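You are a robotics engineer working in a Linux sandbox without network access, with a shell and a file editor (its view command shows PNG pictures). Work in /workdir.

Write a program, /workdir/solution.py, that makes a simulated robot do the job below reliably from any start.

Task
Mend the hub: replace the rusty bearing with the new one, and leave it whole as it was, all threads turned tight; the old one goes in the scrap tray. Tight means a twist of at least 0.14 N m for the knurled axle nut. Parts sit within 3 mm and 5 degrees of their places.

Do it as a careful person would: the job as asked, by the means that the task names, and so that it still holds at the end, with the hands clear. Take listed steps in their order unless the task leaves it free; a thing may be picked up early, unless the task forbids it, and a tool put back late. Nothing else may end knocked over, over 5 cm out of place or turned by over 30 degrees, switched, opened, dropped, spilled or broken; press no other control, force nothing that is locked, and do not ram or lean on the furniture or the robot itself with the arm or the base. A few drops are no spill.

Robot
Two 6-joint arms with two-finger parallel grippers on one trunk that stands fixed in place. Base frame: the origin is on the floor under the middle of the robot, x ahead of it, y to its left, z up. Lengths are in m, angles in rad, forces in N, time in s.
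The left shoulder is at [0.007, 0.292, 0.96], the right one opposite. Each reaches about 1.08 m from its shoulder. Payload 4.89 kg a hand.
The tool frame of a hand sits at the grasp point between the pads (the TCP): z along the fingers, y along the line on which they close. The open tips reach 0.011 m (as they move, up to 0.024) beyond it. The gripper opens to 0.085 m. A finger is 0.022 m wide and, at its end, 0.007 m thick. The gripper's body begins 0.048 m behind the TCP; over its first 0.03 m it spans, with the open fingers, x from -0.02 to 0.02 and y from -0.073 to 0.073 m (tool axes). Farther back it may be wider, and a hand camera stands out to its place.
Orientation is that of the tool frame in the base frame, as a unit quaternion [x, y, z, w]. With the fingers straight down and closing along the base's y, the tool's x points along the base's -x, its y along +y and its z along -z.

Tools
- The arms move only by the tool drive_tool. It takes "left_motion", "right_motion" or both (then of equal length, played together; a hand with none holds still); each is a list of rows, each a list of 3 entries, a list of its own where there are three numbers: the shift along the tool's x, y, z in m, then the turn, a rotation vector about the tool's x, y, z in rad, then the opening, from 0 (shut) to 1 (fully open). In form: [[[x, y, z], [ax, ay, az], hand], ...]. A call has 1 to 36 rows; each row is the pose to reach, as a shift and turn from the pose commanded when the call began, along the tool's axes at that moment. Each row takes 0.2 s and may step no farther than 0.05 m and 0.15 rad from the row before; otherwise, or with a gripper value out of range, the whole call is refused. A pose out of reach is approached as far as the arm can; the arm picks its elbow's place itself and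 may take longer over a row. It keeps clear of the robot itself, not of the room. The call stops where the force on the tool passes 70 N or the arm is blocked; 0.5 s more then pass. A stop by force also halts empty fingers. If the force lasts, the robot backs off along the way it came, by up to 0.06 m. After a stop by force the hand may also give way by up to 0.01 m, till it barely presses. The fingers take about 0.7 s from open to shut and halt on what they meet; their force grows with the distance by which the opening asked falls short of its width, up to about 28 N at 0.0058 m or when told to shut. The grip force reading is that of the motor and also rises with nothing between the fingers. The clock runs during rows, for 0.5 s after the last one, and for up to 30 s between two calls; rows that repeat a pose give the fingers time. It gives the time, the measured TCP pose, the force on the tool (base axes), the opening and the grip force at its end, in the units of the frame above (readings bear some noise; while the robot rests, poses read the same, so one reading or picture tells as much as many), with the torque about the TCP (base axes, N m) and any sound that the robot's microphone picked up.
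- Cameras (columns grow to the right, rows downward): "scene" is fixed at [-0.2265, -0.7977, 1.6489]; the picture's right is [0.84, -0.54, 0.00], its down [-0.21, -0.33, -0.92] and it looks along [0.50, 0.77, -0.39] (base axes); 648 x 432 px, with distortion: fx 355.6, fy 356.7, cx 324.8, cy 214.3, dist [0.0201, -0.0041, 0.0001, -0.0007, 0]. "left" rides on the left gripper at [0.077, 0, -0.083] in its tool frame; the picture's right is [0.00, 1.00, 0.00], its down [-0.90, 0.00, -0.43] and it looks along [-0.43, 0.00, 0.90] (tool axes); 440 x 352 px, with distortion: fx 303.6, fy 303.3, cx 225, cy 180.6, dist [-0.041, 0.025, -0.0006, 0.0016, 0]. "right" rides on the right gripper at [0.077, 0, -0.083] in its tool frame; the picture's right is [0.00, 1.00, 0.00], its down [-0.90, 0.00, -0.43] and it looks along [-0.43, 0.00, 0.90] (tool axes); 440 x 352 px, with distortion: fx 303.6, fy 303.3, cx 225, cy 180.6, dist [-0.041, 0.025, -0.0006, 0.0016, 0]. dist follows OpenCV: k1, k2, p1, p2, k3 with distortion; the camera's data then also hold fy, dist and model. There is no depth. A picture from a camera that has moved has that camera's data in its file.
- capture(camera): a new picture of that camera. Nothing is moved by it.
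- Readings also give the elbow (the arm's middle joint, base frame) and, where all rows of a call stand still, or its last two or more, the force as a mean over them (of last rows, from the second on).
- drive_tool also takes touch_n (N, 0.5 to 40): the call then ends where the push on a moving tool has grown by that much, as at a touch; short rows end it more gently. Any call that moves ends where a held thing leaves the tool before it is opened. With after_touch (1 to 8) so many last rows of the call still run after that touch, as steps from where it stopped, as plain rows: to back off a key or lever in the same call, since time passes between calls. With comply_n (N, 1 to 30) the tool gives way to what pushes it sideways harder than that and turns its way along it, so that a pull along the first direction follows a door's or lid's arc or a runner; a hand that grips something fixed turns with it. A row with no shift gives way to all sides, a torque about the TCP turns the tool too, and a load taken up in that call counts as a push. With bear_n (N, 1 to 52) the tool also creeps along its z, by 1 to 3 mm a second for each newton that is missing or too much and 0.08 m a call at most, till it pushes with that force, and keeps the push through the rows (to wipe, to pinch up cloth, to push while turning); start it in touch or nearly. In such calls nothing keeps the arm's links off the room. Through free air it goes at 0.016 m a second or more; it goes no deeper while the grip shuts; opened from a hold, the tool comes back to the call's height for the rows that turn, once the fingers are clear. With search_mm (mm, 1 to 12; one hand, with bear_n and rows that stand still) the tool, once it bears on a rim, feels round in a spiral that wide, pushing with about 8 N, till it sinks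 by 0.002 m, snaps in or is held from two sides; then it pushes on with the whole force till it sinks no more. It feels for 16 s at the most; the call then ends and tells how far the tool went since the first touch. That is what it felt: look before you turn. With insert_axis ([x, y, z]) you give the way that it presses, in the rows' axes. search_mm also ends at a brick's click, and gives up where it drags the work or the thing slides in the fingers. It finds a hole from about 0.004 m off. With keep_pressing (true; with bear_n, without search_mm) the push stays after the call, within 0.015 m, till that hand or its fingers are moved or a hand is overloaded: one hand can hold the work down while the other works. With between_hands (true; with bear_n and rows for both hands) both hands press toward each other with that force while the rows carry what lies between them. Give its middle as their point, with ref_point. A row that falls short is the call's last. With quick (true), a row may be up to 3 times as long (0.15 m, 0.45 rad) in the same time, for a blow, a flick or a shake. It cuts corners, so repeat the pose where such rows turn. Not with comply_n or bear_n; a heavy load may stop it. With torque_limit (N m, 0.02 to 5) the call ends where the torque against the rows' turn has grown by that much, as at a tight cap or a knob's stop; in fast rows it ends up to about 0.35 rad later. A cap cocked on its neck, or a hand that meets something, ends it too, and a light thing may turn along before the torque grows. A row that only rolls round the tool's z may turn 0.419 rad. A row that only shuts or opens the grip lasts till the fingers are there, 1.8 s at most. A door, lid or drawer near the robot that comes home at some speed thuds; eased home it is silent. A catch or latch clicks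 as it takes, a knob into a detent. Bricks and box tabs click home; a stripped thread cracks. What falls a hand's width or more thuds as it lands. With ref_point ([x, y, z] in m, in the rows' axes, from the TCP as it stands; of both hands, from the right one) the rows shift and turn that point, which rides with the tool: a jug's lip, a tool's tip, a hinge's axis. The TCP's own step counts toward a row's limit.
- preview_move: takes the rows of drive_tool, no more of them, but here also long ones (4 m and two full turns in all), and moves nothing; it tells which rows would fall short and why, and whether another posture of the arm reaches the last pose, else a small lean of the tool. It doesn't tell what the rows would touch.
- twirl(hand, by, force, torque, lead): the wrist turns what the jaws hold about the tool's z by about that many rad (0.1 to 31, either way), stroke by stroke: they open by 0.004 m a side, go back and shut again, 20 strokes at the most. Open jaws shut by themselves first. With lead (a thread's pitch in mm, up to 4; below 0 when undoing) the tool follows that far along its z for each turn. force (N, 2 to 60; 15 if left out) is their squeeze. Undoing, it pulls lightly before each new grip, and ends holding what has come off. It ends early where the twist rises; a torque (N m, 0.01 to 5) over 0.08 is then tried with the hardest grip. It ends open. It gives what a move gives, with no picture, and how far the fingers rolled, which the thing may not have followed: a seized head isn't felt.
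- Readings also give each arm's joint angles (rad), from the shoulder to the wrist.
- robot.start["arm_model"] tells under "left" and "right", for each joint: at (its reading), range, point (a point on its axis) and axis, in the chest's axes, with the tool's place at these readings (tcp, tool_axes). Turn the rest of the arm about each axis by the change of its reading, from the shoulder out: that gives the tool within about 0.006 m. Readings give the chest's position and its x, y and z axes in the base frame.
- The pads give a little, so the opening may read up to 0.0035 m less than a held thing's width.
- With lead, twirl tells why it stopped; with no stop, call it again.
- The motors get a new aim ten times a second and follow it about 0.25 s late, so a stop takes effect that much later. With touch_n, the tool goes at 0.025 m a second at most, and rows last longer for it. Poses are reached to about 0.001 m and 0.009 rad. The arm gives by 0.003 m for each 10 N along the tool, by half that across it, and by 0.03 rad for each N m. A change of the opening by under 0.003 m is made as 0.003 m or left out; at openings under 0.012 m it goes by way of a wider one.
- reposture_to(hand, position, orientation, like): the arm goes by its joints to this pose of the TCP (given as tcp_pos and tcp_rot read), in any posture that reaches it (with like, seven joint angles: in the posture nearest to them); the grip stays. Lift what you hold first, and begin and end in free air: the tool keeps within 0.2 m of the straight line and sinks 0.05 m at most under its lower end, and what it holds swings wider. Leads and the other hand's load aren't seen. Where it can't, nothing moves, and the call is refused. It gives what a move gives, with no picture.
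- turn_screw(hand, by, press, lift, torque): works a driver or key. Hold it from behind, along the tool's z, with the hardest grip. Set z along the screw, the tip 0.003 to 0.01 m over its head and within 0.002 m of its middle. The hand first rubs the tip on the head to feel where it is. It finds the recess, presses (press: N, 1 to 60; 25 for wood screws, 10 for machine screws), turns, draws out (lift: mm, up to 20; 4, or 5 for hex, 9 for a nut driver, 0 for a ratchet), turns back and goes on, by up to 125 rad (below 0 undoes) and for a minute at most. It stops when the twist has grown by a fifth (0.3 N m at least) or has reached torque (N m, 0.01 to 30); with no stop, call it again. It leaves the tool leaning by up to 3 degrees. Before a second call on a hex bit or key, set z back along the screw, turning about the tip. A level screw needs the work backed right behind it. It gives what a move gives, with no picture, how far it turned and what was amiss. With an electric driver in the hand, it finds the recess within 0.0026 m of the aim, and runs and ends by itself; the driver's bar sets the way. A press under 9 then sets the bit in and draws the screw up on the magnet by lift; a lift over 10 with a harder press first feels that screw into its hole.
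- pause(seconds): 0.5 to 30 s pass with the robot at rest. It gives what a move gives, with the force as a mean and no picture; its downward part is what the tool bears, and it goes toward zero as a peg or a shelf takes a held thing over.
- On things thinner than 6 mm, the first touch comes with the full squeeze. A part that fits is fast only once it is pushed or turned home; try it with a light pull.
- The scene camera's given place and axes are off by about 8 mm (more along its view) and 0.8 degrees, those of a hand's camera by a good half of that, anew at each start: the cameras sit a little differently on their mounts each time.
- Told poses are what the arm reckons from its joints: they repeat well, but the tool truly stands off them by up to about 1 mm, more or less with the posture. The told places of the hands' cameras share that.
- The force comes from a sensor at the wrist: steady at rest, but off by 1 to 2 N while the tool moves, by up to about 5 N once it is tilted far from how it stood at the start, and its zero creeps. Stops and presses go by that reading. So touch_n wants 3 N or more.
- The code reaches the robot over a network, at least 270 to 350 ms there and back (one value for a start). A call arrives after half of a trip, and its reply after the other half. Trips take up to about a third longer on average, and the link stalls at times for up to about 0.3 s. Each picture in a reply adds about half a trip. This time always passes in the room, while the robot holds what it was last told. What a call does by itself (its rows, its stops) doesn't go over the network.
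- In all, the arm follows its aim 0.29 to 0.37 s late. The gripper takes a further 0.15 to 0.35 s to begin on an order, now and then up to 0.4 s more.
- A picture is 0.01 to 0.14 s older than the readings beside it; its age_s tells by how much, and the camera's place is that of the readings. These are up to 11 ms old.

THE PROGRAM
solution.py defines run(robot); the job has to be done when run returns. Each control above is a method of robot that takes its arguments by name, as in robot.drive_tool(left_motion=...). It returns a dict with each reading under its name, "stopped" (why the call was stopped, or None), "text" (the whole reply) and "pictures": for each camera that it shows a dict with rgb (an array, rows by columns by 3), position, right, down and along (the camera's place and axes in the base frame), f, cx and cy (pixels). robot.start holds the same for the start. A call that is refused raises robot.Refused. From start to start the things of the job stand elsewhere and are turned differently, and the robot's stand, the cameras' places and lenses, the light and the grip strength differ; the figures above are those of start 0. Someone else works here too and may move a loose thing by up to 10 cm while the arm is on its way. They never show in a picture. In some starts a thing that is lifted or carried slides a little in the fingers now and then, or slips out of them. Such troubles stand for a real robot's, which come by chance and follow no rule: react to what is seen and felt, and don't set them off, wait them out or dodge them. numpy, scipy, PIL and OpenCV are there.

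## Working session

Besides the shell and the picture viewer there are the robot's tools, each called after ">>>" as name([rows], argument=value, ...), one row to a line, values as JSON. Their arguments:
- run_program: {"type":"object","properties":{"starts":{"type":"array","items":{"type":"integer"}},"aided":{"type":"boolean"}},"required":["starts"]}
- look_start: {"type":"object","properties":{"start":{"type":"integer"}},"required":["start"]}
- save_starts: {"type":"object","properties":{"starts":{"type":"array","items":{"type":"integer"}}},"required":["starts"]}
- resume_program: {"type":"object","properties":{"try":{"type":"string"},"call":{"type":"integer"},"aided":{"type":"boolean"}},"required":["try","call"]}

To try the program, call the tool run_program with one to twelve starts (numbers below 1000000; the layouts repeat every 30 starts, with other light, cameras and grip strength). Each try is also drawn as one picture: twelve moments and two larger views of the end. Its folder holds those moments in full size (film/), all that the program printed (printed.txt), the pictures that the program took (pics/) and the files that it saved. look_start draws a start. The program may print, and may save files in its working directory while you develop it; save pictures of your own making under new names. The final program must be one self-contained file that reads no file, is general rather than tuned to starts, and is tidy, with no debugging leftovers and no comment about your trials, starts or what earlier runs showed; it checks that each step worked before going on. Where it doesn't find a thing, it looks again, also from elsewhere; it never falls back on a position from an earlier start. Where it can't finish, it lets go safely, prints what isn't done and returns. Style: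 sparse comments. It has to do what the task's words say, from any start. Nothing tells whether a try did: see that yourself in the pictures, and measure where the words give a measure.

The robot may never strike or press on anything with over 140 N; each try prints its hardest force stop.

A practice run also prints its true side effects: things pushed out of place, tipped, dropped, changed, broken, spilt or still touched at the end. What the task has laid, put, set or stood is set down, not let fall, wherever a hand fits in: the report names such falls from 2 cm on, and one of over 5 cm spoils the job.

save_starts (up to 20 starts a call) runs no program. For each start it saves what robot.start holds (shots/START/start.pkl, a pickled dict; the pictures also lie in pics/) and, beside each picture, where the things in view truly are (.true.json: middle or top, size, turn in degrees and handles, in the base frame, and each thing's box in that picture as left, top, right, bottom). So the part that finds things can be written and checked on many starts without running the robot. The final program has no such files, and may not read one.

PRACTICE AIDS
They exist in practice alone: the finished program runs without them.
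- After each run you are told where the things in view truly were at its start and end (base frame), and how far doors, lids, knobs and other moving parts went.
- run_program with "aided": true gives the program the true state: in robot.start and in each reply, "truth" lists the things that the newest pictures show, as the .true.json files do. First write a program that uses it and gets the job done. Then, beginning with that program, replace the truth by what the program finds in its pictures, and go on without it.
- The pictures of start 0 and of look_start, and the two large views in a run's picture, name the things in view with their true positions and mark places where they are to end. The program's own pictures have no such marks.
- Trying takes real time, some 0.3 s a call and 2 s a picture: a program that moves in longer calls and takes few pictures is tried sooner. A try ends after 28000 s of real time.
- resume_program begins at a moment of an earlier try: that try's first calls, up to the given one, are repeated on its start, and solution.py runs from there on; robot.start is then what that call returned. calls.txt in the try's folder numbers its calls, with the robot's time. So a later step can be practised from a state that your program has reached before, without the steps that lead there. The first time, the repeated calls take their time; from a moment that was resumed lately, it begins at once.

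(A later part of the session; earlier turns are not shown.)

```bash
cd /workdir; python3 -c "
import pickle,json
import numpy as np
for s in range(30):
    t=json.load(open(f'shots/{s}/pics/000_scene.true.json'))['things']
    d=pickle.load(open(f'shots/{s}/start.pkl','rb'))
    print(s, 'L',d['left_tcp_pos'],'R',d['right_tcp_pos'], 'chest', d['chest position'], 'cam', d['pictures']['scene']['position'])
    for x in t:
        if any(k in x['name'] for k in ['tumble','washing','pump']): continue
        print('    ',x['name'],x.get('centre',x.get('top')),x.get('size'),x.get('yaw'),x.get('foot_top_z'),x.get('box'))
"
```

```text
0 L [0.4614, 0.1087, 1.1654] R [0.4621, -0.317, 1.187] chest [-0.0002, -0.0001, 0.9598] cam [-0.2265 -0.7977  1.6489]
     new bearing [0.945, 0.13, 0.855] [0.032, 0.032, 0.01] -89.0 [0.85, 0.86] [427, 249, 433, 254]
     hub shell [0.74, -0.11, 0.932] [0.058, 0.058, 0.07] -90.0 [0.897, 0.967] [437, 265, 456, 286]
     dust cover [0.74, -0.11, 0.972] [0.037, 0.037, 0.011] -90.0 [0.967, 0.978] [442, 262, 453, 269]
     knurled axle nut [0.74, -0.11, 0.986] [0.029, 0.029, 0.014] -90.0 [0.979, 0.993] [443, 258, 452, 266]
     scrap [0.78, -0.3, 0.854] [0.094, 0.079] -90.0 None None
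1 L [0.387, 0.0422, 1.1961] R [0.4528, -0.3308, 1.1991] chest [-0.0001, 0.0001, 0.9601] cam [ 0.1116 -0.9042  1.517 ]
     new bearing [0.58, 0.027, 0.855] [0.032, 0.032, 0.01] 132.0 [0.85, 0.86] [346, 290, 358, 299]
     hub shell [0.59, -0.11, 0.932] [0.058, 0.058, 0.07] -90.0 [0.897, 0.967] [369, 280, 393, 311]
     dust cover [0.59, -0.11, 0.972] [0.037, 0.037, 0.011] -90.0 [0.967, 0.978] [374, 276, 389, 285]
     knurled axle nut [0.59, -0.11, 0.986] [0.029, 0.029, 0.014] -90.0 [0.979, 0.993] [375, 269, 387, 280]
     scrap [0.63, -0.3, 0.854] [0.094, 0.079] -90.0 None None
     scrap tray [0.63, -0.3, 0.861] [0.1, 0.085, 0.022] -90.0 [0.85, 0.872] [412, 339, 472, 386]
     axle vise [0.59, -0.11, 0.922] [0.12, 0.09, 0.145] -90.0 [0.85, 0.995] [353, 271, 409, 341]
2 L [0.3872, 0.0268, 1.1967] R [0.5898, -0.5304, 1.1764] chest [0.0, 0.0001, 0.96] cam [-0.9759  2.1049  1.8918]
     new bearing [0.683, -0.318, 0.855] [0.032, 0.032, 0.01] 93.0 [0.85, 0.86] None
     hub shell [0.74, -0.21, 0.932] [0.058, 0.058, 0.07] -90.0 [0.897, 0.967] [532, 117, 544, 130]
     scrap [0.78, -0.4, 0.854] [0.094, 0.079] -90.0 None None
     scrap tray [0.78, -0.4, 0.861] [0.1, 0.085, 0.022] -90.0 [0.85, 0.872] [541, 123, 562, 133]
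3 L [0.3786, 0.0854, 1.2445] R [0.4987, -0.4361, 1.1472] chest [0.0001, -0.0001, 0.9601] cam [-0.5981 -0.358   2.3007]
     new bearing [0.62, -0.166, 0.855] [0.032, 0.032, 0.01] -62.0 [0.85, 0.86] [469, 301, 476, 307]
     hub shell [0.74, -0.16, 0.932] [0.058, 0.058, 0.07] -90.0 [0.897, 0.967] [479, 274, 493, 288]
     dust cover [0.74, -0.16, 0.972] [0.037, 0.037, 0.011] -90.0 [0.967, 0.978] [484, 273, 493, 279]
     knurled axle nut [0.74, -0.16, 0.986] [0.029, 0.029, 0.014] -90.0 [0.979, 0.993] [486, 271, 493, 277]
     scrap [0.78, -0.35, 0.854] [0.094, 0.079] -90.0 None None
     scrap tray [0.78, -0.35, 0.861] [0.1, 0.085, 0.022] -90.0 [0.85, 0.872] [509, 295, 532, 318]
4 L [0.3871, 0.0251, 1.2333] R [0.5881, -0.4264, 1.16] chest [-0.0002, -0.0, 0.96] cam [-0.2043 -0.8764  1.7056]
     new bearing [0.591, -0.027, 0.855] [0.032, 0.032, 0.01] -154.0 [0.85, 0.86] [392, 299, 401, 307]
     hub shell [0.69, -0.16, 0.932] [0.058, 0.058, 0.07] -90.0 [0.897, 0.967] [438, 285, 459, 309]
     dust cover [0.69, -0.16, 0.972] [0.037, 0.037, 0.011] -90.0 [0.967, 0.978] [444, 282, 456, 290]
     knurled axle nut [0.69, -0.16, 0.986] [0.029, 0.029, 0.014] -90.0 [0.979, 0.993] [446, 278, 455, 286]
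     scrap [0.73, -0.35, 0.854] [0.094, 0.079] -90.0 None None
     scrap tray [0.73, -0.35, 0.861] [0.1, 0.085, 0.022] -90.0 [0.85, 0.872] [480, 328, 526, 362]
     axle vise [0.69, -0.16, 0.922] [0.12, 0.09, 0.145] -90.0 [0.85, 0.995] [423, 279, 468, 331]
5 L [0.5377, 0.1611, 1.1733] R [0.5753, -0.2987, 1.1938] chest [0.0, 0.0003, 0.96] cam [-0.3448 -1.0538  1.9463]
     new bearing [0.688, -0.002, 0.855] [0.032, 0.032, 0.01] 151.0 [0.85, 0.86] [441, 301, 451, 309]
     hub shell [0.69, -0.11, 0.932] [0.058, 0.058, 0.07] -90.0 [0.897, 0.967] [461, 293, 481, 317]
     dust cover [0.69, -0.11, 0.972] [0.037, 0.037, 0.011] -90.0 [0.967, 0.978] [466, 291, 478, 299]
     knurled axle nut [0.69, -0.11, 0.986] [0.029, 0.029, 0.014] -90.0 [0.979, 0.993] [468, 287, 478, 295]
     scrap [0.73, -0.3, 0.854] [0.094, 0.079] -90.0 None None
     scrap tray [0.73, -0.3, 0.861] [0.1, 0.085, 0.022] -90.0 [0.85, 0.872] [498, 337, 542, 370]
     axle vise [0.69, -0.11, 0.922] [0.12, 0.09, 0.145] -90.0 [0.85, 0.995] [445, 288, 490, 339]
     leaflet [0.891, -0.192, 0.978] [0.4, 0.188, 0.257] -89.0 [0.85, 1.107] [473, 247, 614, 368]
6 L [0.3835, 0.0571, 1.2284] R [0.4293, -0.4185, 1.2531] chest [0.0001, 0.0002, 0.9599] cam [ 0.0865 -0.9682  1.6486]
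     new bearing [0.734, -0.169, 0.855] [0.032, 0.032, 0.01] -112.0 [0.85, 0.86] [396, 307, 408, 317]
     hub shell [0.64, -0.21, 0.932] [0.058, 0.058, 0.07] -90.0 [0.897, 0.967] [374, 294, 396, 323]
     dust cover [0.64, -0.21, 0.972] [0.037, 0.037, 0.011] -90.0 [0.967, 0.978] [379, 291, 393, 301]
     knurled axle nut [0.64, -0.21, 0.986] [0.029, 0.029, 0.014] -90.0 [0.979, 0.993] [381, 286, 392, 297]
     scrap [0.68, -0.4, 0.854] [0.094, 0.079] -90.0 None None
7 L [0.3768, 0.0928, 1.2534] R [0.4846, -0.2819, 1.1777] chest [0.0001, -0.0002, 0.96] cam [ 0.3532 -0.9032  1.5006]
     new bearing [0.769, 0.061, 0.855] [0.032, 0.032, 0.01] -155.0 [0.85, 0.86] [396, 263, 406, 271]
     hub shell [0.64, -0.11, 0.932] [0.058, 0.058, 0.07] -90.0 [0.897, 0.967] [367, 268, 391, 298]
     dust cover [0.64, -0.11, 0.972] [0.037, 0.037, 0.011] -90.0 [0.967, 0.978] [373, 265, 388, 274]
     knurled axle nut [0.64, -0.11, 0.986] [0.029, 0.029, 0.014] -90.0 [0.979, 0.993] [374, 258, 386, 269]
     scrap [0.68, -0.3, 0.854] [0.094, 0.079] -90.0 None None
     scrap tray [0.68, -0.3, 0.861] [0.1, 0.085, 0.022] -90.0 [0.85, 0.872] [396, 334, 449, 379]
     axle vise [0.64, -0.11, 0.922] [0.12, 0.09, 0.145] -90.0 [0.85, 0.995] [355, 260, 401, 325]
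8 L [0.4682, 0.0785, 1.1613] R [0.4576, -0.3237, 1.2471] chest [-0.0001, -0.0, 0.9602] cam [-0.8947  2.123   2.2171]
     new bearing [0.742, -0.005, 0.855] [0.032, 0.032, 0.01] -12.0 [0.85, 0.86] None
     hub shell [0.64, -0.11, 0.932] [0.058, 0.058, 0.07] -90.0 [0.897, 0.967] [491, 87, 502, 100]
     dust cover [0.64, -0.11, 0.972] [0.037, 0.037, 0.011] -90.0 [0.967, 0.978] None
     knurled axle nut [0.64, -0.11, 0.986] [0.029, 0.029, 0.014] -90.0 [0.979, 0.993] None
     scrap [0.68, -0.3, 0.854] [0.094, 0.079] -90.0 None None
     axle vise [0.64, -0.11, 0.922] [0.12, 0.09, 0.145] -90.0 [0.85, 0.995] [482, 84, 505, 110]
9 L [0.3877, 0.0237, 1.2311] R [0.6248, -0.4851, 1.1522] chest [0.0, 0.0001, 0.9599] cam [-0.6135 -0.8419  1.4446]
     new bearing [0.571, -0.189, 0.855] [0.032, 0.032, 0.01] 30.0 [0.85, 0.86] [440, 283, 449, 289]
     hub shell [0.69, -0.16, 0.932] [0.058, 0.058, 0.07] -90.0 [0.897, 0.967] [448, 249, 464, 269]
     dust cover [0.69, -0.16, 0.972] [0.037, 0.037, 0.011] -90.0 [0.967, 0.978] [452, 247, 461, 252]
     knurled axle nut [0.69, -0.16, 0.986] [0.029, 0.029, 0.014] -90.0 [0.979, 0.993] [452, 244, 460, 249]
     scrap [0.73, -0.35, 0.854] [0.094, 0.079] -90.0 None None
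     scrap tray [0.73, -0.35, 0.861] [0.1, 0.085, 0.022] -90.0 [0.85, 0.872] [488, 278, 523, 296]
     axle vise [0.69, -0.16, 0.922] [0.12, 0.09, 0.145] -90.0 [0.85, 0.995] [435, 244, 472, 285]
10 L [0.3842, 0.0517, 1.1943] R [0.4807, -0.4097, 1.2461] chest [-0.0002, -0.0003, 0.9601] cam [ 0.1621 -0.9555  1.7168]
     new bearing [0.577, -0.106, 0.855] [0.032, 0.032, 0.01] -165.0 [0.85, 0.86] [370, 287, 380, 295]
     hub shell [0.59, -0.21, 0.932] [0.058, 0.058, 0.07] -90.0 [0.897, 0.967] [383, 283, 404, 307]
     dust cover [0.59, -0.21, 0.972] [0.037, 0.037, 0.011] -90.0 [0.967, 0.978] [388, 281, 400, 290]
     knurled axle nut [0.59, -0.21, 0.986] [0.029, 0.029, 0.014] -90.0 [0.979, 0.993] [390, 277, 400, 286]
     scrap [0.63, -0.4, 0.854] [0.094, 0.079] -90.0 None None
     scrap tray [0.63, -0.4, 0.861] [0.1, 0.085, 0.022] -90.0 [0.85, 0.872] [411, 338, 455, 376]
     axle vise [0.59, -0.21, 0.922] [0.12, 0.09, 0.145] -90.0 [0.85, 0.995] [371, 278, 412, 330]
11 L [0.3843, 0.0542, 1.1959] R [0.4754, -0.2971, 1.1536] chest [0.0, -0.0, 0.9601] cam [-0.0284 -1.1552  2.0014]
     new bearing [0.764, 0.062, 0.855] [0.032, 0.032, 0.01] -160.0 [0.85, 0.86] [412, 287, 421, 294]
     hub shell [0.69, -0.16, 0.932] [0.058, 0.058, 0.07] -90.0 [0.897, 0.967] [422, 307, 441, 330]
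     dust cover [0.69, -0.16, 0.972] [0.037, 0.037, 0.011] -90.0 [0.967, 0.978] [428, 305, 439, 314]
     knurled axle nut [0.69, -0.16, 0.986] [0.029, 0.029, 0.014] -90.0 [0.979, 0.993] [429, 301, 438, 310]
     scrap [0.73, -0.35, 0.854] [0.094, 0.079] -90.0 None None
     axle vise [0.69, -0.16, 0.922] [0.12, 0.09, 0.145] -90.0 [0.85, 0.995] [409, 302, 450, 352]
     scrap tray [0.73, -0.35, 0.861] [0.1, 0.085, 0.022] -90.0 [0.85, 0.872] [452, 356, 493, 391]
12 L [0.4581, 0.1218, 1.1993] R [0.5322, -0.3674, 1.2164] chest [0.0001, -0.0001, 0.9601] cam [ 0.0941 -0.8965  1.6203]
     new bearing [0.716, 0.011, 0.855] [0.032, 0.032, 0.01] -155.0 [0.85, 0.86] None
     hub shell [0.64, -0.11, 0.932] [0.058, 0.058, 0.07] -90.0 [0.897, 0.967] [400, 279, 423, 306]
     dust cover [0.64, -0.11, 0.972] [0.037, 0.037, 0.011] -90.0 [0.967, 0.978] [405, 275, 420, 285]
     knurled axle nut [0.64, -0.11, 0.986] [0.029, 0.029, 0.014] -90.0 [0.979, 0.993] [407, 270, 419, 280]
     scrap [0.68, -0.3, 0.854] [0.094, 0.079] -90.0 None None
     scrap tray [0.68, -0.3, 0.861] [0.1, 0.085, 0.022] -90.0 [0.85, 0.872] [436, 335, 489, 377]
     axle vise [0.64, -0.11, 0.922] [0.12, 0.09, 0.145] -90.0 [0.85, 0.995] [384, 271, 434, 332]
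13 L [0.469, 0.0714, 1.1912] R [0.4815, -0.2868, 1.2408] chest [-0.0, -0.0001, 0.96] cam [ 0.2934 -0.8519  1.7231]
     new bearing [0.512, -0.042, 0.855] [0.032, 0.032, 0.01] 91.0 [0.85, 0.86] [338, 294, 347, 303]
     hub shell [0.64, -0.11, 0.932] [0.058, 0.058, 0.07] -90.0 [0.897, 0.967] [377, 280, 396, 302]
     dust cover [0.64, -0.11, 0.972] [0.037, 0.037, 0.011] -90.0 [0.967, 0.978] [381, 277, 393, 286]
     knurled axle nut [0.64, -0.11, 0.986] [0.029, 0.029, 0.014] -90.0 [0.979, 0.993] [383, 273, 392, 282]
     scrap [0.68, -0.3, 0.854] [0.094, 0.079] -90.0 None None
     axle vise [0.64, -0.11, 0.922] [0.12, 0.09, 0.145] -90.0 [0.85, 0.995] [365, 274, 404, 324]
     scrap tray [0.68, -0.3, 0.861] [0.1, 0.085, 0.022] -90.0 [0.85, 0.872] [401, 334, 442, 372]
14 L [0.3841, 0.0519, 1.2042] R [0.487, -0.278, 1.2044] chest [-0.0, 0.0001, 0.9599] cam [ 0.243  -0.8997  1.5439]
     new bearing [0.662, 0.065, 0.855] [0.032, 0.032, 0.01] -167.0 [0.85, 0.86] [377, 275, 388, 284]
     hub shell [0.64, -0.11, 0.932] [0.058, 0.058, 0.07] -90.0 [0.897, 0.967] [388, 279, 412, 308]
     dust cover [0.64, -0.11, 0.972] [0.037, 0.037, 0.011] -90.0 [0.967, 0.978] [394, 275, 408, 285]
     knurled axle nut [0.64, -0.11, 0.986] [0.029, 0.029, 0.014] -90.0 [0.979, 0.993] [396, 270, 408, 281]
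     scrap [0.68, -0.3, 0.854] [0.094, 0.079] -90.0 None None
     scrap tray [0.68, -0.3, 0.861] [0.1, 0.085, 0.022] -90.0 [0.85, 0.872] [422, 342, 476, 386]
     axle vise [0.64, -0.11, 0.922] [0.12, 0.09, 0.145] -90.0 [0.85, 0.995] [374, 271, 424, 335]
15 L [0.3813, 0.0715, 1.235] R [0.4658, -0.3116, 1.1547] chest [0.0, -0.0001, 0.9601] cam [-0.1694 -0.8499  1.587 ]
     new bearing [0.632, 0.057, 0.855] [0.032, 0.032, 0.01] 48.0 [0.85, 0.86] [396, 266, 405, 273]
     hub shell [0.64, -0.11, 0.932] [0.058, 0.058, 0.07] -90.0 [0.897, 0.967] [428, 261, 448, 285]
     dust cover [0.64, -0.11, 0.972] [0.037, 0.037, 0.011] -90.0 [0.967, 0.978] [433, 258, 445, 266]
     knurled axle nut [0.64, -0.11, 0.986] [0.029, 0.029, 0.014] -90.0 [0.979, 0.993] [435, 254, 444, 262]
     scrap [0.68, -0.3, 0.854] [0.094, 0.079] -90.0 None None
     scrap tray [0.68, -0.3, 0.861] [0.1, 0.085, 0.022] -90.0 [0.85, 0.872] [469, 305, 517, 338]
     axle vise [0.64, -0.11, 0.922] [0.12, 0.09, 0.145] -90.0 [0.85, 0.995] [412, 255, 459, 308]
16 L [0.4696, 0.0657, 1.1616] R [0.5222, -0.4411, 1.1619] chest [0.0, 0.0, 0.9601] cam [-1.1633 -1.2494  2.1297]
     new bearing [0.586, 0.0, 0.855] [0.032, 0.032, 0.01] 109.0 [0.85, 0.86] [463, 282, 470, 288]
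     hub shell [0.54, -0.16, 0.932] [0.058, 0.058, 0.07] -90.0 [0.897, 0.967] [484, 280, 500, 298]
     dust cover [0.54, -0.16, 0.972] [0.037, 0.037, 0.011] -90.0 [0.967, 0.978] [489, 278, 498, 284]
     knurled axle nut [0.54, -0.16, 0.986] [0.029, 0.029, 0.014] -90.0 [0.979, 0.993] [490, 274, 498, 280]
     scrap [0.58, -0.35, 0.854] [0.094, 0.079] -90.0 None None
     scrap tray [0.58, -0.35, 0.861] [0.1, 0.085, 0.022] -90.0 [0.85, 0.872] [519, 310, 552, 332]
     axle vise [0.54, -0.16, 0.922] [0.12, 0.09, 0.145] -90.0 [0.85, 0.995] [471, 275, 508, 315]
     leaflet [0.78, -0.255, 0.978] [0.4, 0.188, 0.257] -88.0 [0.85, 1.107] [495, 225, 607, 326]
17 L [0.4571, 0.1266, 1.2161] R [0.593, -0.442, 1.1841] chest [-0.0001, -0.0, 0.9601] cam [-1.0234  2.1152  2.1036]
     new bearing [0.616, 0.101, 0.855] [0.032, 0.032, 0.01] -66.0 [0.85, 0.86] None
     hub shell [0.64, -0.11, 0.932] [0.058, 0.058, 0.07] -90.0 [0.897, 0.967] [510, 108, 522, 121]
     dust cover [0.64, -0.11, 0.972] [0.037, 0.037, 0.011] -90.0 [0.967, 0.978] None
     knurled axle nut [0.64, -0.11, 0.986] [0.029, 0.029, 0.014] -90.0 [0.979, 0.993] None
     scrap [0.68, -0.3, 0.854] [0.094, 0.079] -90.0 None None
     scrap tray [0.68, -0.3, 0.861] [0.1, 0.085, 0.022] -90.0 [0.85, 0.872] [519, 111, 539, 121]
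18 L [0.4577, 0.1258, 1.2068] R [0.5367, -0.2817, 1.1523] chest [0.0001, 0.0, 0.9599] cam [-0.8359  2.1305  2.2753]
     new bearing [0.633, 0.097, 0.855] [0.032, 0.032, 0.01] -151.0 [0.85, 0.86] None
     hub shell [0.64, -0.11, 0.932] [0.058, 0.058, 0.07] -90.0 [0.897, 0.967] [483, 72, 493, 85]
     dust cover [0.64, -0.11, 0.972] [0.037, 0.037, 0.011] -90.0 [0.967, 0.978] None
     knurled axle nut [0.64, -0.11, 0.986] [0.029, 0.029, 0.014] -90.0 [0.979, 0.993] None
     scrap [0.68, -0.3, 0.854] [0.094, 0.079] -90.0 None None
     scrap tray [0.68, -0.3, 0.861] [0.1, 0.085, 0.022] -90.0 [0.85, 0.872] [491, 72, 509, 83]
     axle vise [0.64, -0.11, 0.922] [0.12, 0.09, 0.145] -90.0 [0.85, 0.995] [473, 69, 496, 95]
     leaflet [0.84, -0.199, 0.978] [0.4, 0.188, 0.257] -90.0 [0.85, 1.107] [443, 31, 501, 87]
19 L [0.4658, 0.0877, 1.1703] R [0.5062, -0.4152, 1.2438] chest [0.0002, 0.0001, 0.96] cam [-0.2205 -0.9152  1.5321]
     new bearing [0.555, -0.07, 0.855] [0.032, 0.032, 0.01] 137.0 [0.85, 0.86] [411, 296, 421, 304]
     hub shell [0.64, -0.11, 0.932] [0.058, 0.058, 0.07] -90.0 [0.897, 0.967] [437, 266, 458, 291]
     dust cover [0.64, -0.11, 0.972] [0.037, 0.037, 0.011] -90.0 [0.967, 0.978] [443, 263, 455, 271]
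     knurled axle nut [0.64, -0.11, 0.986] [0.029, 0.029, 0.014] -90.0 [0.979, 0.993] [444, 259, 454, 267]
     scrap [0.68, -0.3, 0.854] [0.094, 0.079] -90.0 None None
     axle vise [0.64, -0.11, 0.922] [0.12, 0.09, 0.145] -90.0 [0.85, 0.995] [422, 259, 469, 314]
     scrap tray [0.68, -0.3, 0.861] [0.1, 0.085, 0.022] -90.0 [0.85, 0.872] [480, 310, 529, 342]
20 L [0.3809, 0.072, 1.2112] R [0.4947, -0.3636, 1.1936] chest [0.0, -0.0001, 0.9597] cam [ 0.1472 -0.9258  1.4659]
     new bearing [0.634, 0.018, 0.855] [0.032, 0.032, 0.01] -20.0 [0.85, 0.86] [387, 281, 400, 291]
     hub shell [0.64, -0.11, 0.932] [0.058, 0.058, 0.07] -90.0 [0.897, 0.967] [408, 268, 434, 301]
     dust cover [0.64, -0.11, 0.972] [0.037, 0.037, 0.011] -90.0 [0.967, 0.978] [414, 263, 430, 274]
     knurled axle nut [0.64, -0.11, 0.986] [0.029, 0.029, 0.014] -90.0 [0.979, 0.993] [416, 257, 429, 268]
     scrap [0.68, -0.3, 0.854] [0.094, 0.079] -90.0 None None
     scrap tray [0.68, -0.3, 0.861] [0.1, 0.085, 0.022] -90.0 [0.85, 0.872] [451, 334, 514, 379]
     axle vise [0.64, -0.11, 0.922] [0.12, 0.09, 0.145] -90.0 [0.85, 0.995] [391, 258, 449, 331]
21 L [0.5286, 0.1867, 1.1645] R [0.4788, -0.2911, 1.1877] chest [-0.0003, 0.0001, 0.9602] cam [-0.0143 -0.8566  1.6088]
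     new bearing [0.769, 0.025, 0.855] [0.032, 0.032, 0.01] -47.0 [0.85, 0.86] [392, 297, 404, 305]
     hub shell [0.74, -0.11, 0.932] [0.058, 0.058, 0.07] -90.0 [0.897, 0.967] [412, 289, 437, 320]
     dust cover [0.74, -0.11, 0.972] [0.037, 0.037, 0.011] -90.0 [0.967, 0.978] [418, 285, 433, 296]
     knurled axle nut [0.74, -0.11, 0.986] [0.029, 0.029, 0.014] -90.0 [0.979, 0.993] [420, 280, 433, 290]
     scrap [0.78, -0.3, 0.854] [0.094, 0.079] -90.0 None None
     scrap tray [0.78, -0.3, 0.861] [0.1, 0.085, 0.022] -90.0 [0.85, 0.872] [464, 344, 522, 387]
22 L [0.3809, 0.072, 1.2141] R [0.4906, -0.2709, 1.1521] chest [0.0001, -0.0001, 0.96] cam [-0.2944 -1.142   1.6892]
     new bearing [0.676, 0.025, 0.855] [0.032, 0.032, 0.01] 13.0 [0.85, 0.86] [420, 298, 429, 305]
     hub shell [0.74, -0.11, 0.932] [0.058, 0.058, 0.07] -90.0 [0.897, 0.967] [458, 284, 479, 308]
     dust cover [0.74, -0.11, 0.972] [0.037, 0.037, 0.011] -90.0 [0.967, 0.978] [463, 280, 476, 288]
     knurled axle nut [0.74, -0.11, 0.986] [0.029, 0.029, 0.014] -90.0 [0.979, 0.993] [465, 276, 474, 284]
     scrap [0.78, -0.3, 0.854] [0.094, 0.079] -90.0 None None
     axle vise [0.74, -0.11, 0.922] [0.12, 0.09, 0.145] -90.0 [0.85, 0.995] [443, 276, 490, 330]
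     scrap tray [0.78, -0.3, 0.861] [0.1, 0.085, 0.022] -90.0 [0.85, 0.872] [499, 327, 545, 357]
23 L [0.3867, -0.0287, 1.2261] R [0.4899, -0.4727, 1.166] chest [0.0, -0.0, 0.96] cam [ 0.0321 -1.0253  1.5148]
     new bearing [0.475, -0.102, 0.855] [0.032, 0.032, 0.01] -97.0 [0.85, 0.86] [369, 293, 381, 302]
     hub shell [0.54, -0.21, 0.932] [0.058, 0.058, 0.07] -90.0 [0.897, 0.967] [407, 274, 433, 305]
     dust cover [0.54, -0.21, 0.972] [0.037, 0.037, 0.011] -90.0 [0.967, 0.978] [412, 269, 429, 280]
     knurled axle nut [0.54, -0.21, 0.986] [0.029, 0.029, 0.014] -90.0 [0.979, 0.993] [415, 264, 428, 275]
     scrap [0.58, -0.4, 0.854] [0.094, 0.079] -90.0 None None
     scrap tray [0.58, -0.4, 0.861] [0.1, 0.085, 0.022] -90.0 [0.85, 0.872] [449, 338, 510, 383]
     axle vise [0.54, -0.21, 0.922] [0.12, 0.09, 0.145] -90.0 [0.85, 0.995] [390, 265, 446, 335]
     leaflet [0.78, -0.302, 0.978] [0.4, 0.188, 0.257] -90.0 [0.85, 1.107] [445, 205, 643, 386]
24 L [0.4723, 0.0423, 1.1666] R [0.4784, -0.5039, 1.1516] chest [-0.0001, -0.0, 0.9601] cam [-0.6602 -0.8176  1.5359]
     new bearing [0.564, -0.135, 0.855] [0.032, 0.032, 0.01] 45.0 [0.85, 0.86] [433, 276, 441, 281]
     hub shell [0.69, -0.21, 0.932] [0.058, 0.058, 0.07] -90.0 [0.897, 0.967] [463, 250, 479, 269]
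     dust cover [0.69, -0.21, 0.972] [0.037, 0.037, 0.011] -90.0 [0.967, 0.978] [467, 248, 476, 254]
     knurled axle nut [0.69, -0.21, 0.986] [0.029, 0.029, 0.014] -90.0 [0.979, 0.993] [468, 245, 476, 250]
     scrap [0.73, -0.4, 0.854] [0.094, 0.079] -90.0 None None
     scrap tray [0.73, -0.4, 0.861] [0.1, 0.085, 0.022] -90.0 [0.85, 0.872] [502, 278, 536, 298]
     axle vise [0.69, -0.21, 0.922] [0.12, 0.09, 0.145] -90.0 [0.85, 0.995] [450, 245, 487, 285]
25 L [0.4719, 0.048, 1.1671] R [0.4992, -0.4594, 1.1965] chest [0.0001, -0.0001, 0.9599] cam [-0.7063 -1.2006  1.6017]
     new bearing [0.549, -0.056, 0.855] [0.032, 0.032, 0.01] -133.0 [0.85, 0.86] [437, 287, 446, 293]
     hub shell [0.54, -0.16, 0.932] [0.058, 0.058, 0.07] -90.0 [0.897, 0.967] [454, 271, 472, 293]
     dust cover [0.54, -0.16, 0.972] [0.037, 0.037, 0.011] -90.0 [0.967, 0.978] [459, 268, 470, 274]
     knurled axle nut [0.54, -0.16, 0.986] [0.029, 0.029, 0.014] -90.0 [0.979, 0.993] [460, 264, 469, 271]
     scrap [0.58, -0.35, 0.854] [0.094, 0.079] -90.0 None None
     scrap tray [0.58, -0.35, 0.861] [0.1, 0.085, 0.022] -90.0 [0.85, 0.872] [494, 308, 535, 332]
     axle vise [0.54, -0.16, 0.922] [0.12, 0.09, 0.145] -90.0 [0.85, 0.995] [440, 264, 483, 312]
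     leaflet [0.796, -0.257, 0.978] [0.4, 0.188, 0.257] -89.0 [0.85, 1.107] [470, 216, 605, 325]
26 L [0.538, 0.1569, 1.1542] R [0.5016, -0.2506, 1.1601] chest [-0.0, 0.0001, 0.9601] cam [ 0.1929 -0.8903  1.5644]
     new bearing [0.741, 0.03, 0.855] [0.032, 0.032, 0.01] -38.0 [0.85, 0.86] [385, 276, 396, 285]
     hub shell [0.74, -0.11, 0.932] [0.058, 0.058, 0.07] -90.0 [0.897, 0.967] [406, 271, 430, 300]
     dust cover [0.74, -0.11, 0.972] [0.037, 0.037, 0.011] -90.0 [0.967, 0.978] [412, 266, 427, 277]
     knurled axle nut [0.74, -0.11, 0.986] [0.029, 0.029, 0.014] -90.0 [0.979, 0.993] [414, 261, 426, 272]
     scrap [0.78, -0.3, 0.854] [0.094, 0.079] -90.0 None None
     axle vise [0.74, -0.11, 0.922] [0.12, 0.09, 0.145] -90.0 [0.85, 0.995] [390, 262, 442, 327]
     scrap tray [0.78, -0.3, 0.861] [0.1, 0.085, 0.022] -90.0 [0.85, 0.872] [446, 329, 502, 372]
27 L [0.4692, 0.0701, 1.1539] R [0.4783, -0.2923, 1.2126] chest [0.0, -0.0001, 0.9599] cam [-0.0735 -0.8796  1.4942]
     new bearing [0.702, 0.055, 0.855] [0.032, 0.032, 0.01] -40.0 [0.85, 0.86] [426, 276, 437, 284]
     hub shell [0.64, -0.11, 0.932] [0.058, 0.058, 0.07] -90.0 [0.897, 0.967] [441, 272, 466, 302]
     dust cover [0.64, -0.11, 0.972] [0.037, 0.037, 0.011] -90.0 [0.967, 0.978] [447, 268, 462, 277]
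     knurled axle nut [0.64, -0.11, 0.986] [0.029, 0.029, 0.014] -90.0 [0.979, 0.993] [449, 263, 462, 272]
     scrap [0.68, -0.3, 0.854] [0.094, 0.079] -90.0 None None
     axle vise [0.64, -0.11, 0.922] [0.12, 0.09, 0.145] -90.0 [0.85, 0.995] [423, 263, 480, 329]
     scrap tray [0.68, -0.3, 0.861] [0.1, 0.085, 0.022] -90.0 [0.85, 0.872] [490, 328, 549, 368]
28 L [0.3715, 0.1124, 1.2496] R [0.5564, -0.4126, 1.1562] chest [-0.0002, 0.0001, 0.9601] cam [-0.8485 -1.0708  1.587 ]
     new bearing [0.61, 0.036, 0.855] [0.032, 0.032, 0.01] -33.0 [0.85, 0.86] [449, 274, 457, 279]
     hub shell [0.59, -0.11, 0.932] [0.058, 0.058, 0.07] -90.0 [0.897, 0.967] [473, 261, 490, 282]
     dust cover [0.59, -0.11, 0.972] [0.037, 0.037, 0.011] -90.0 [0.967, 0.978] [478, 259, 488, 264]
     knurled axle nut [0.59, -0.11, 0.986] [0.029, 0.029, 0.014] -90.0 [0.979, 0.993] [478, 255, 487, 261]
     scrap [0.63, -0.3, 0.854] [0.094, 0.079] -90.0 None None
     scrap tray [0.63, -0.3, 0.861] [0.1, 0.085, 0.022] -90.0 [0.85, 0.872] [513, 294, 551, 314]
     axle vise [0.59, -0.11, 0.922] [0.12, 0.09, 0.145] -90.0 [0.85, 0.995] [460, 255, 500, 299]
     leaflet [0.849, -0.2, 0.978] [0.4, 0.188, 0.257] -90.0 [0.85, 1.107] [486, 209, 608, 308]
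29 L [0.3844, 0.0515, 1.1923] R [0.5756, -0.4184, 1.2042] chest [-0.0001, -0.0001, 0.96] cam [-0.2887 -0.9187  1.4377]
     new bearing [0.545, -0.054, 0.855] [0.032, 0.032, 0.01] -62.0 [0.85, 0.86] [409, 287, 420, 294]
     hub shell [0.64, -0.11, 0.932] [0.058, 0.058, 0.07] -90.0 [0.897, 0.967] [440, 257, 460, 281]
     dust cover [0.64, -0.11, 0.972] [0.037, 0.037, 0.011] -90.0 [0.967, 0.978] [445, 254, 458, 261]
     knurled axle nut [0.64, -0.11, 0.986] [0.029, 0.029, 0.014] -90.0 [0.979, 0.993] [447, 249, 456, 257]
     scrap [0.68, -0.3, 0.854] [0.094, 0.079] -90.0 None None
     scrap tray [0.68, -0.3, 0.861] [0.1, 0.085, 0.022] -90.0 [0.85, 0.872] [485, 298, 533, 327]
     axle vise [0.64, -0.11, 0.922] [0.12, 0.09, 0.145] -90.0 [0.85, 0.995] [425, 250, 472, 303]
```

```bash
cd /workdir; python3 -c "
import cv2, numpy as np
for k in range(3):
  rows=[]
  for s in range(k*10,k*10+10):
    ims=[cv2.imread(f'shots/{s}/pics/000_{c}.png') for c in ['scene']]
    im=ims[0]; cv2.putText(im,str(s),(5,25),0,0.8,(0,255,0),2)
    rows.append(im)
  rows+= [np.zeros_like(rows[0])]*2
  cv2.imwrite(f'/tmp/m{k}.png',np.vstack([np.hstack(rows[i*3:i*3+3]) for i in range(4)]))
"
```

```text
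(no output)
```

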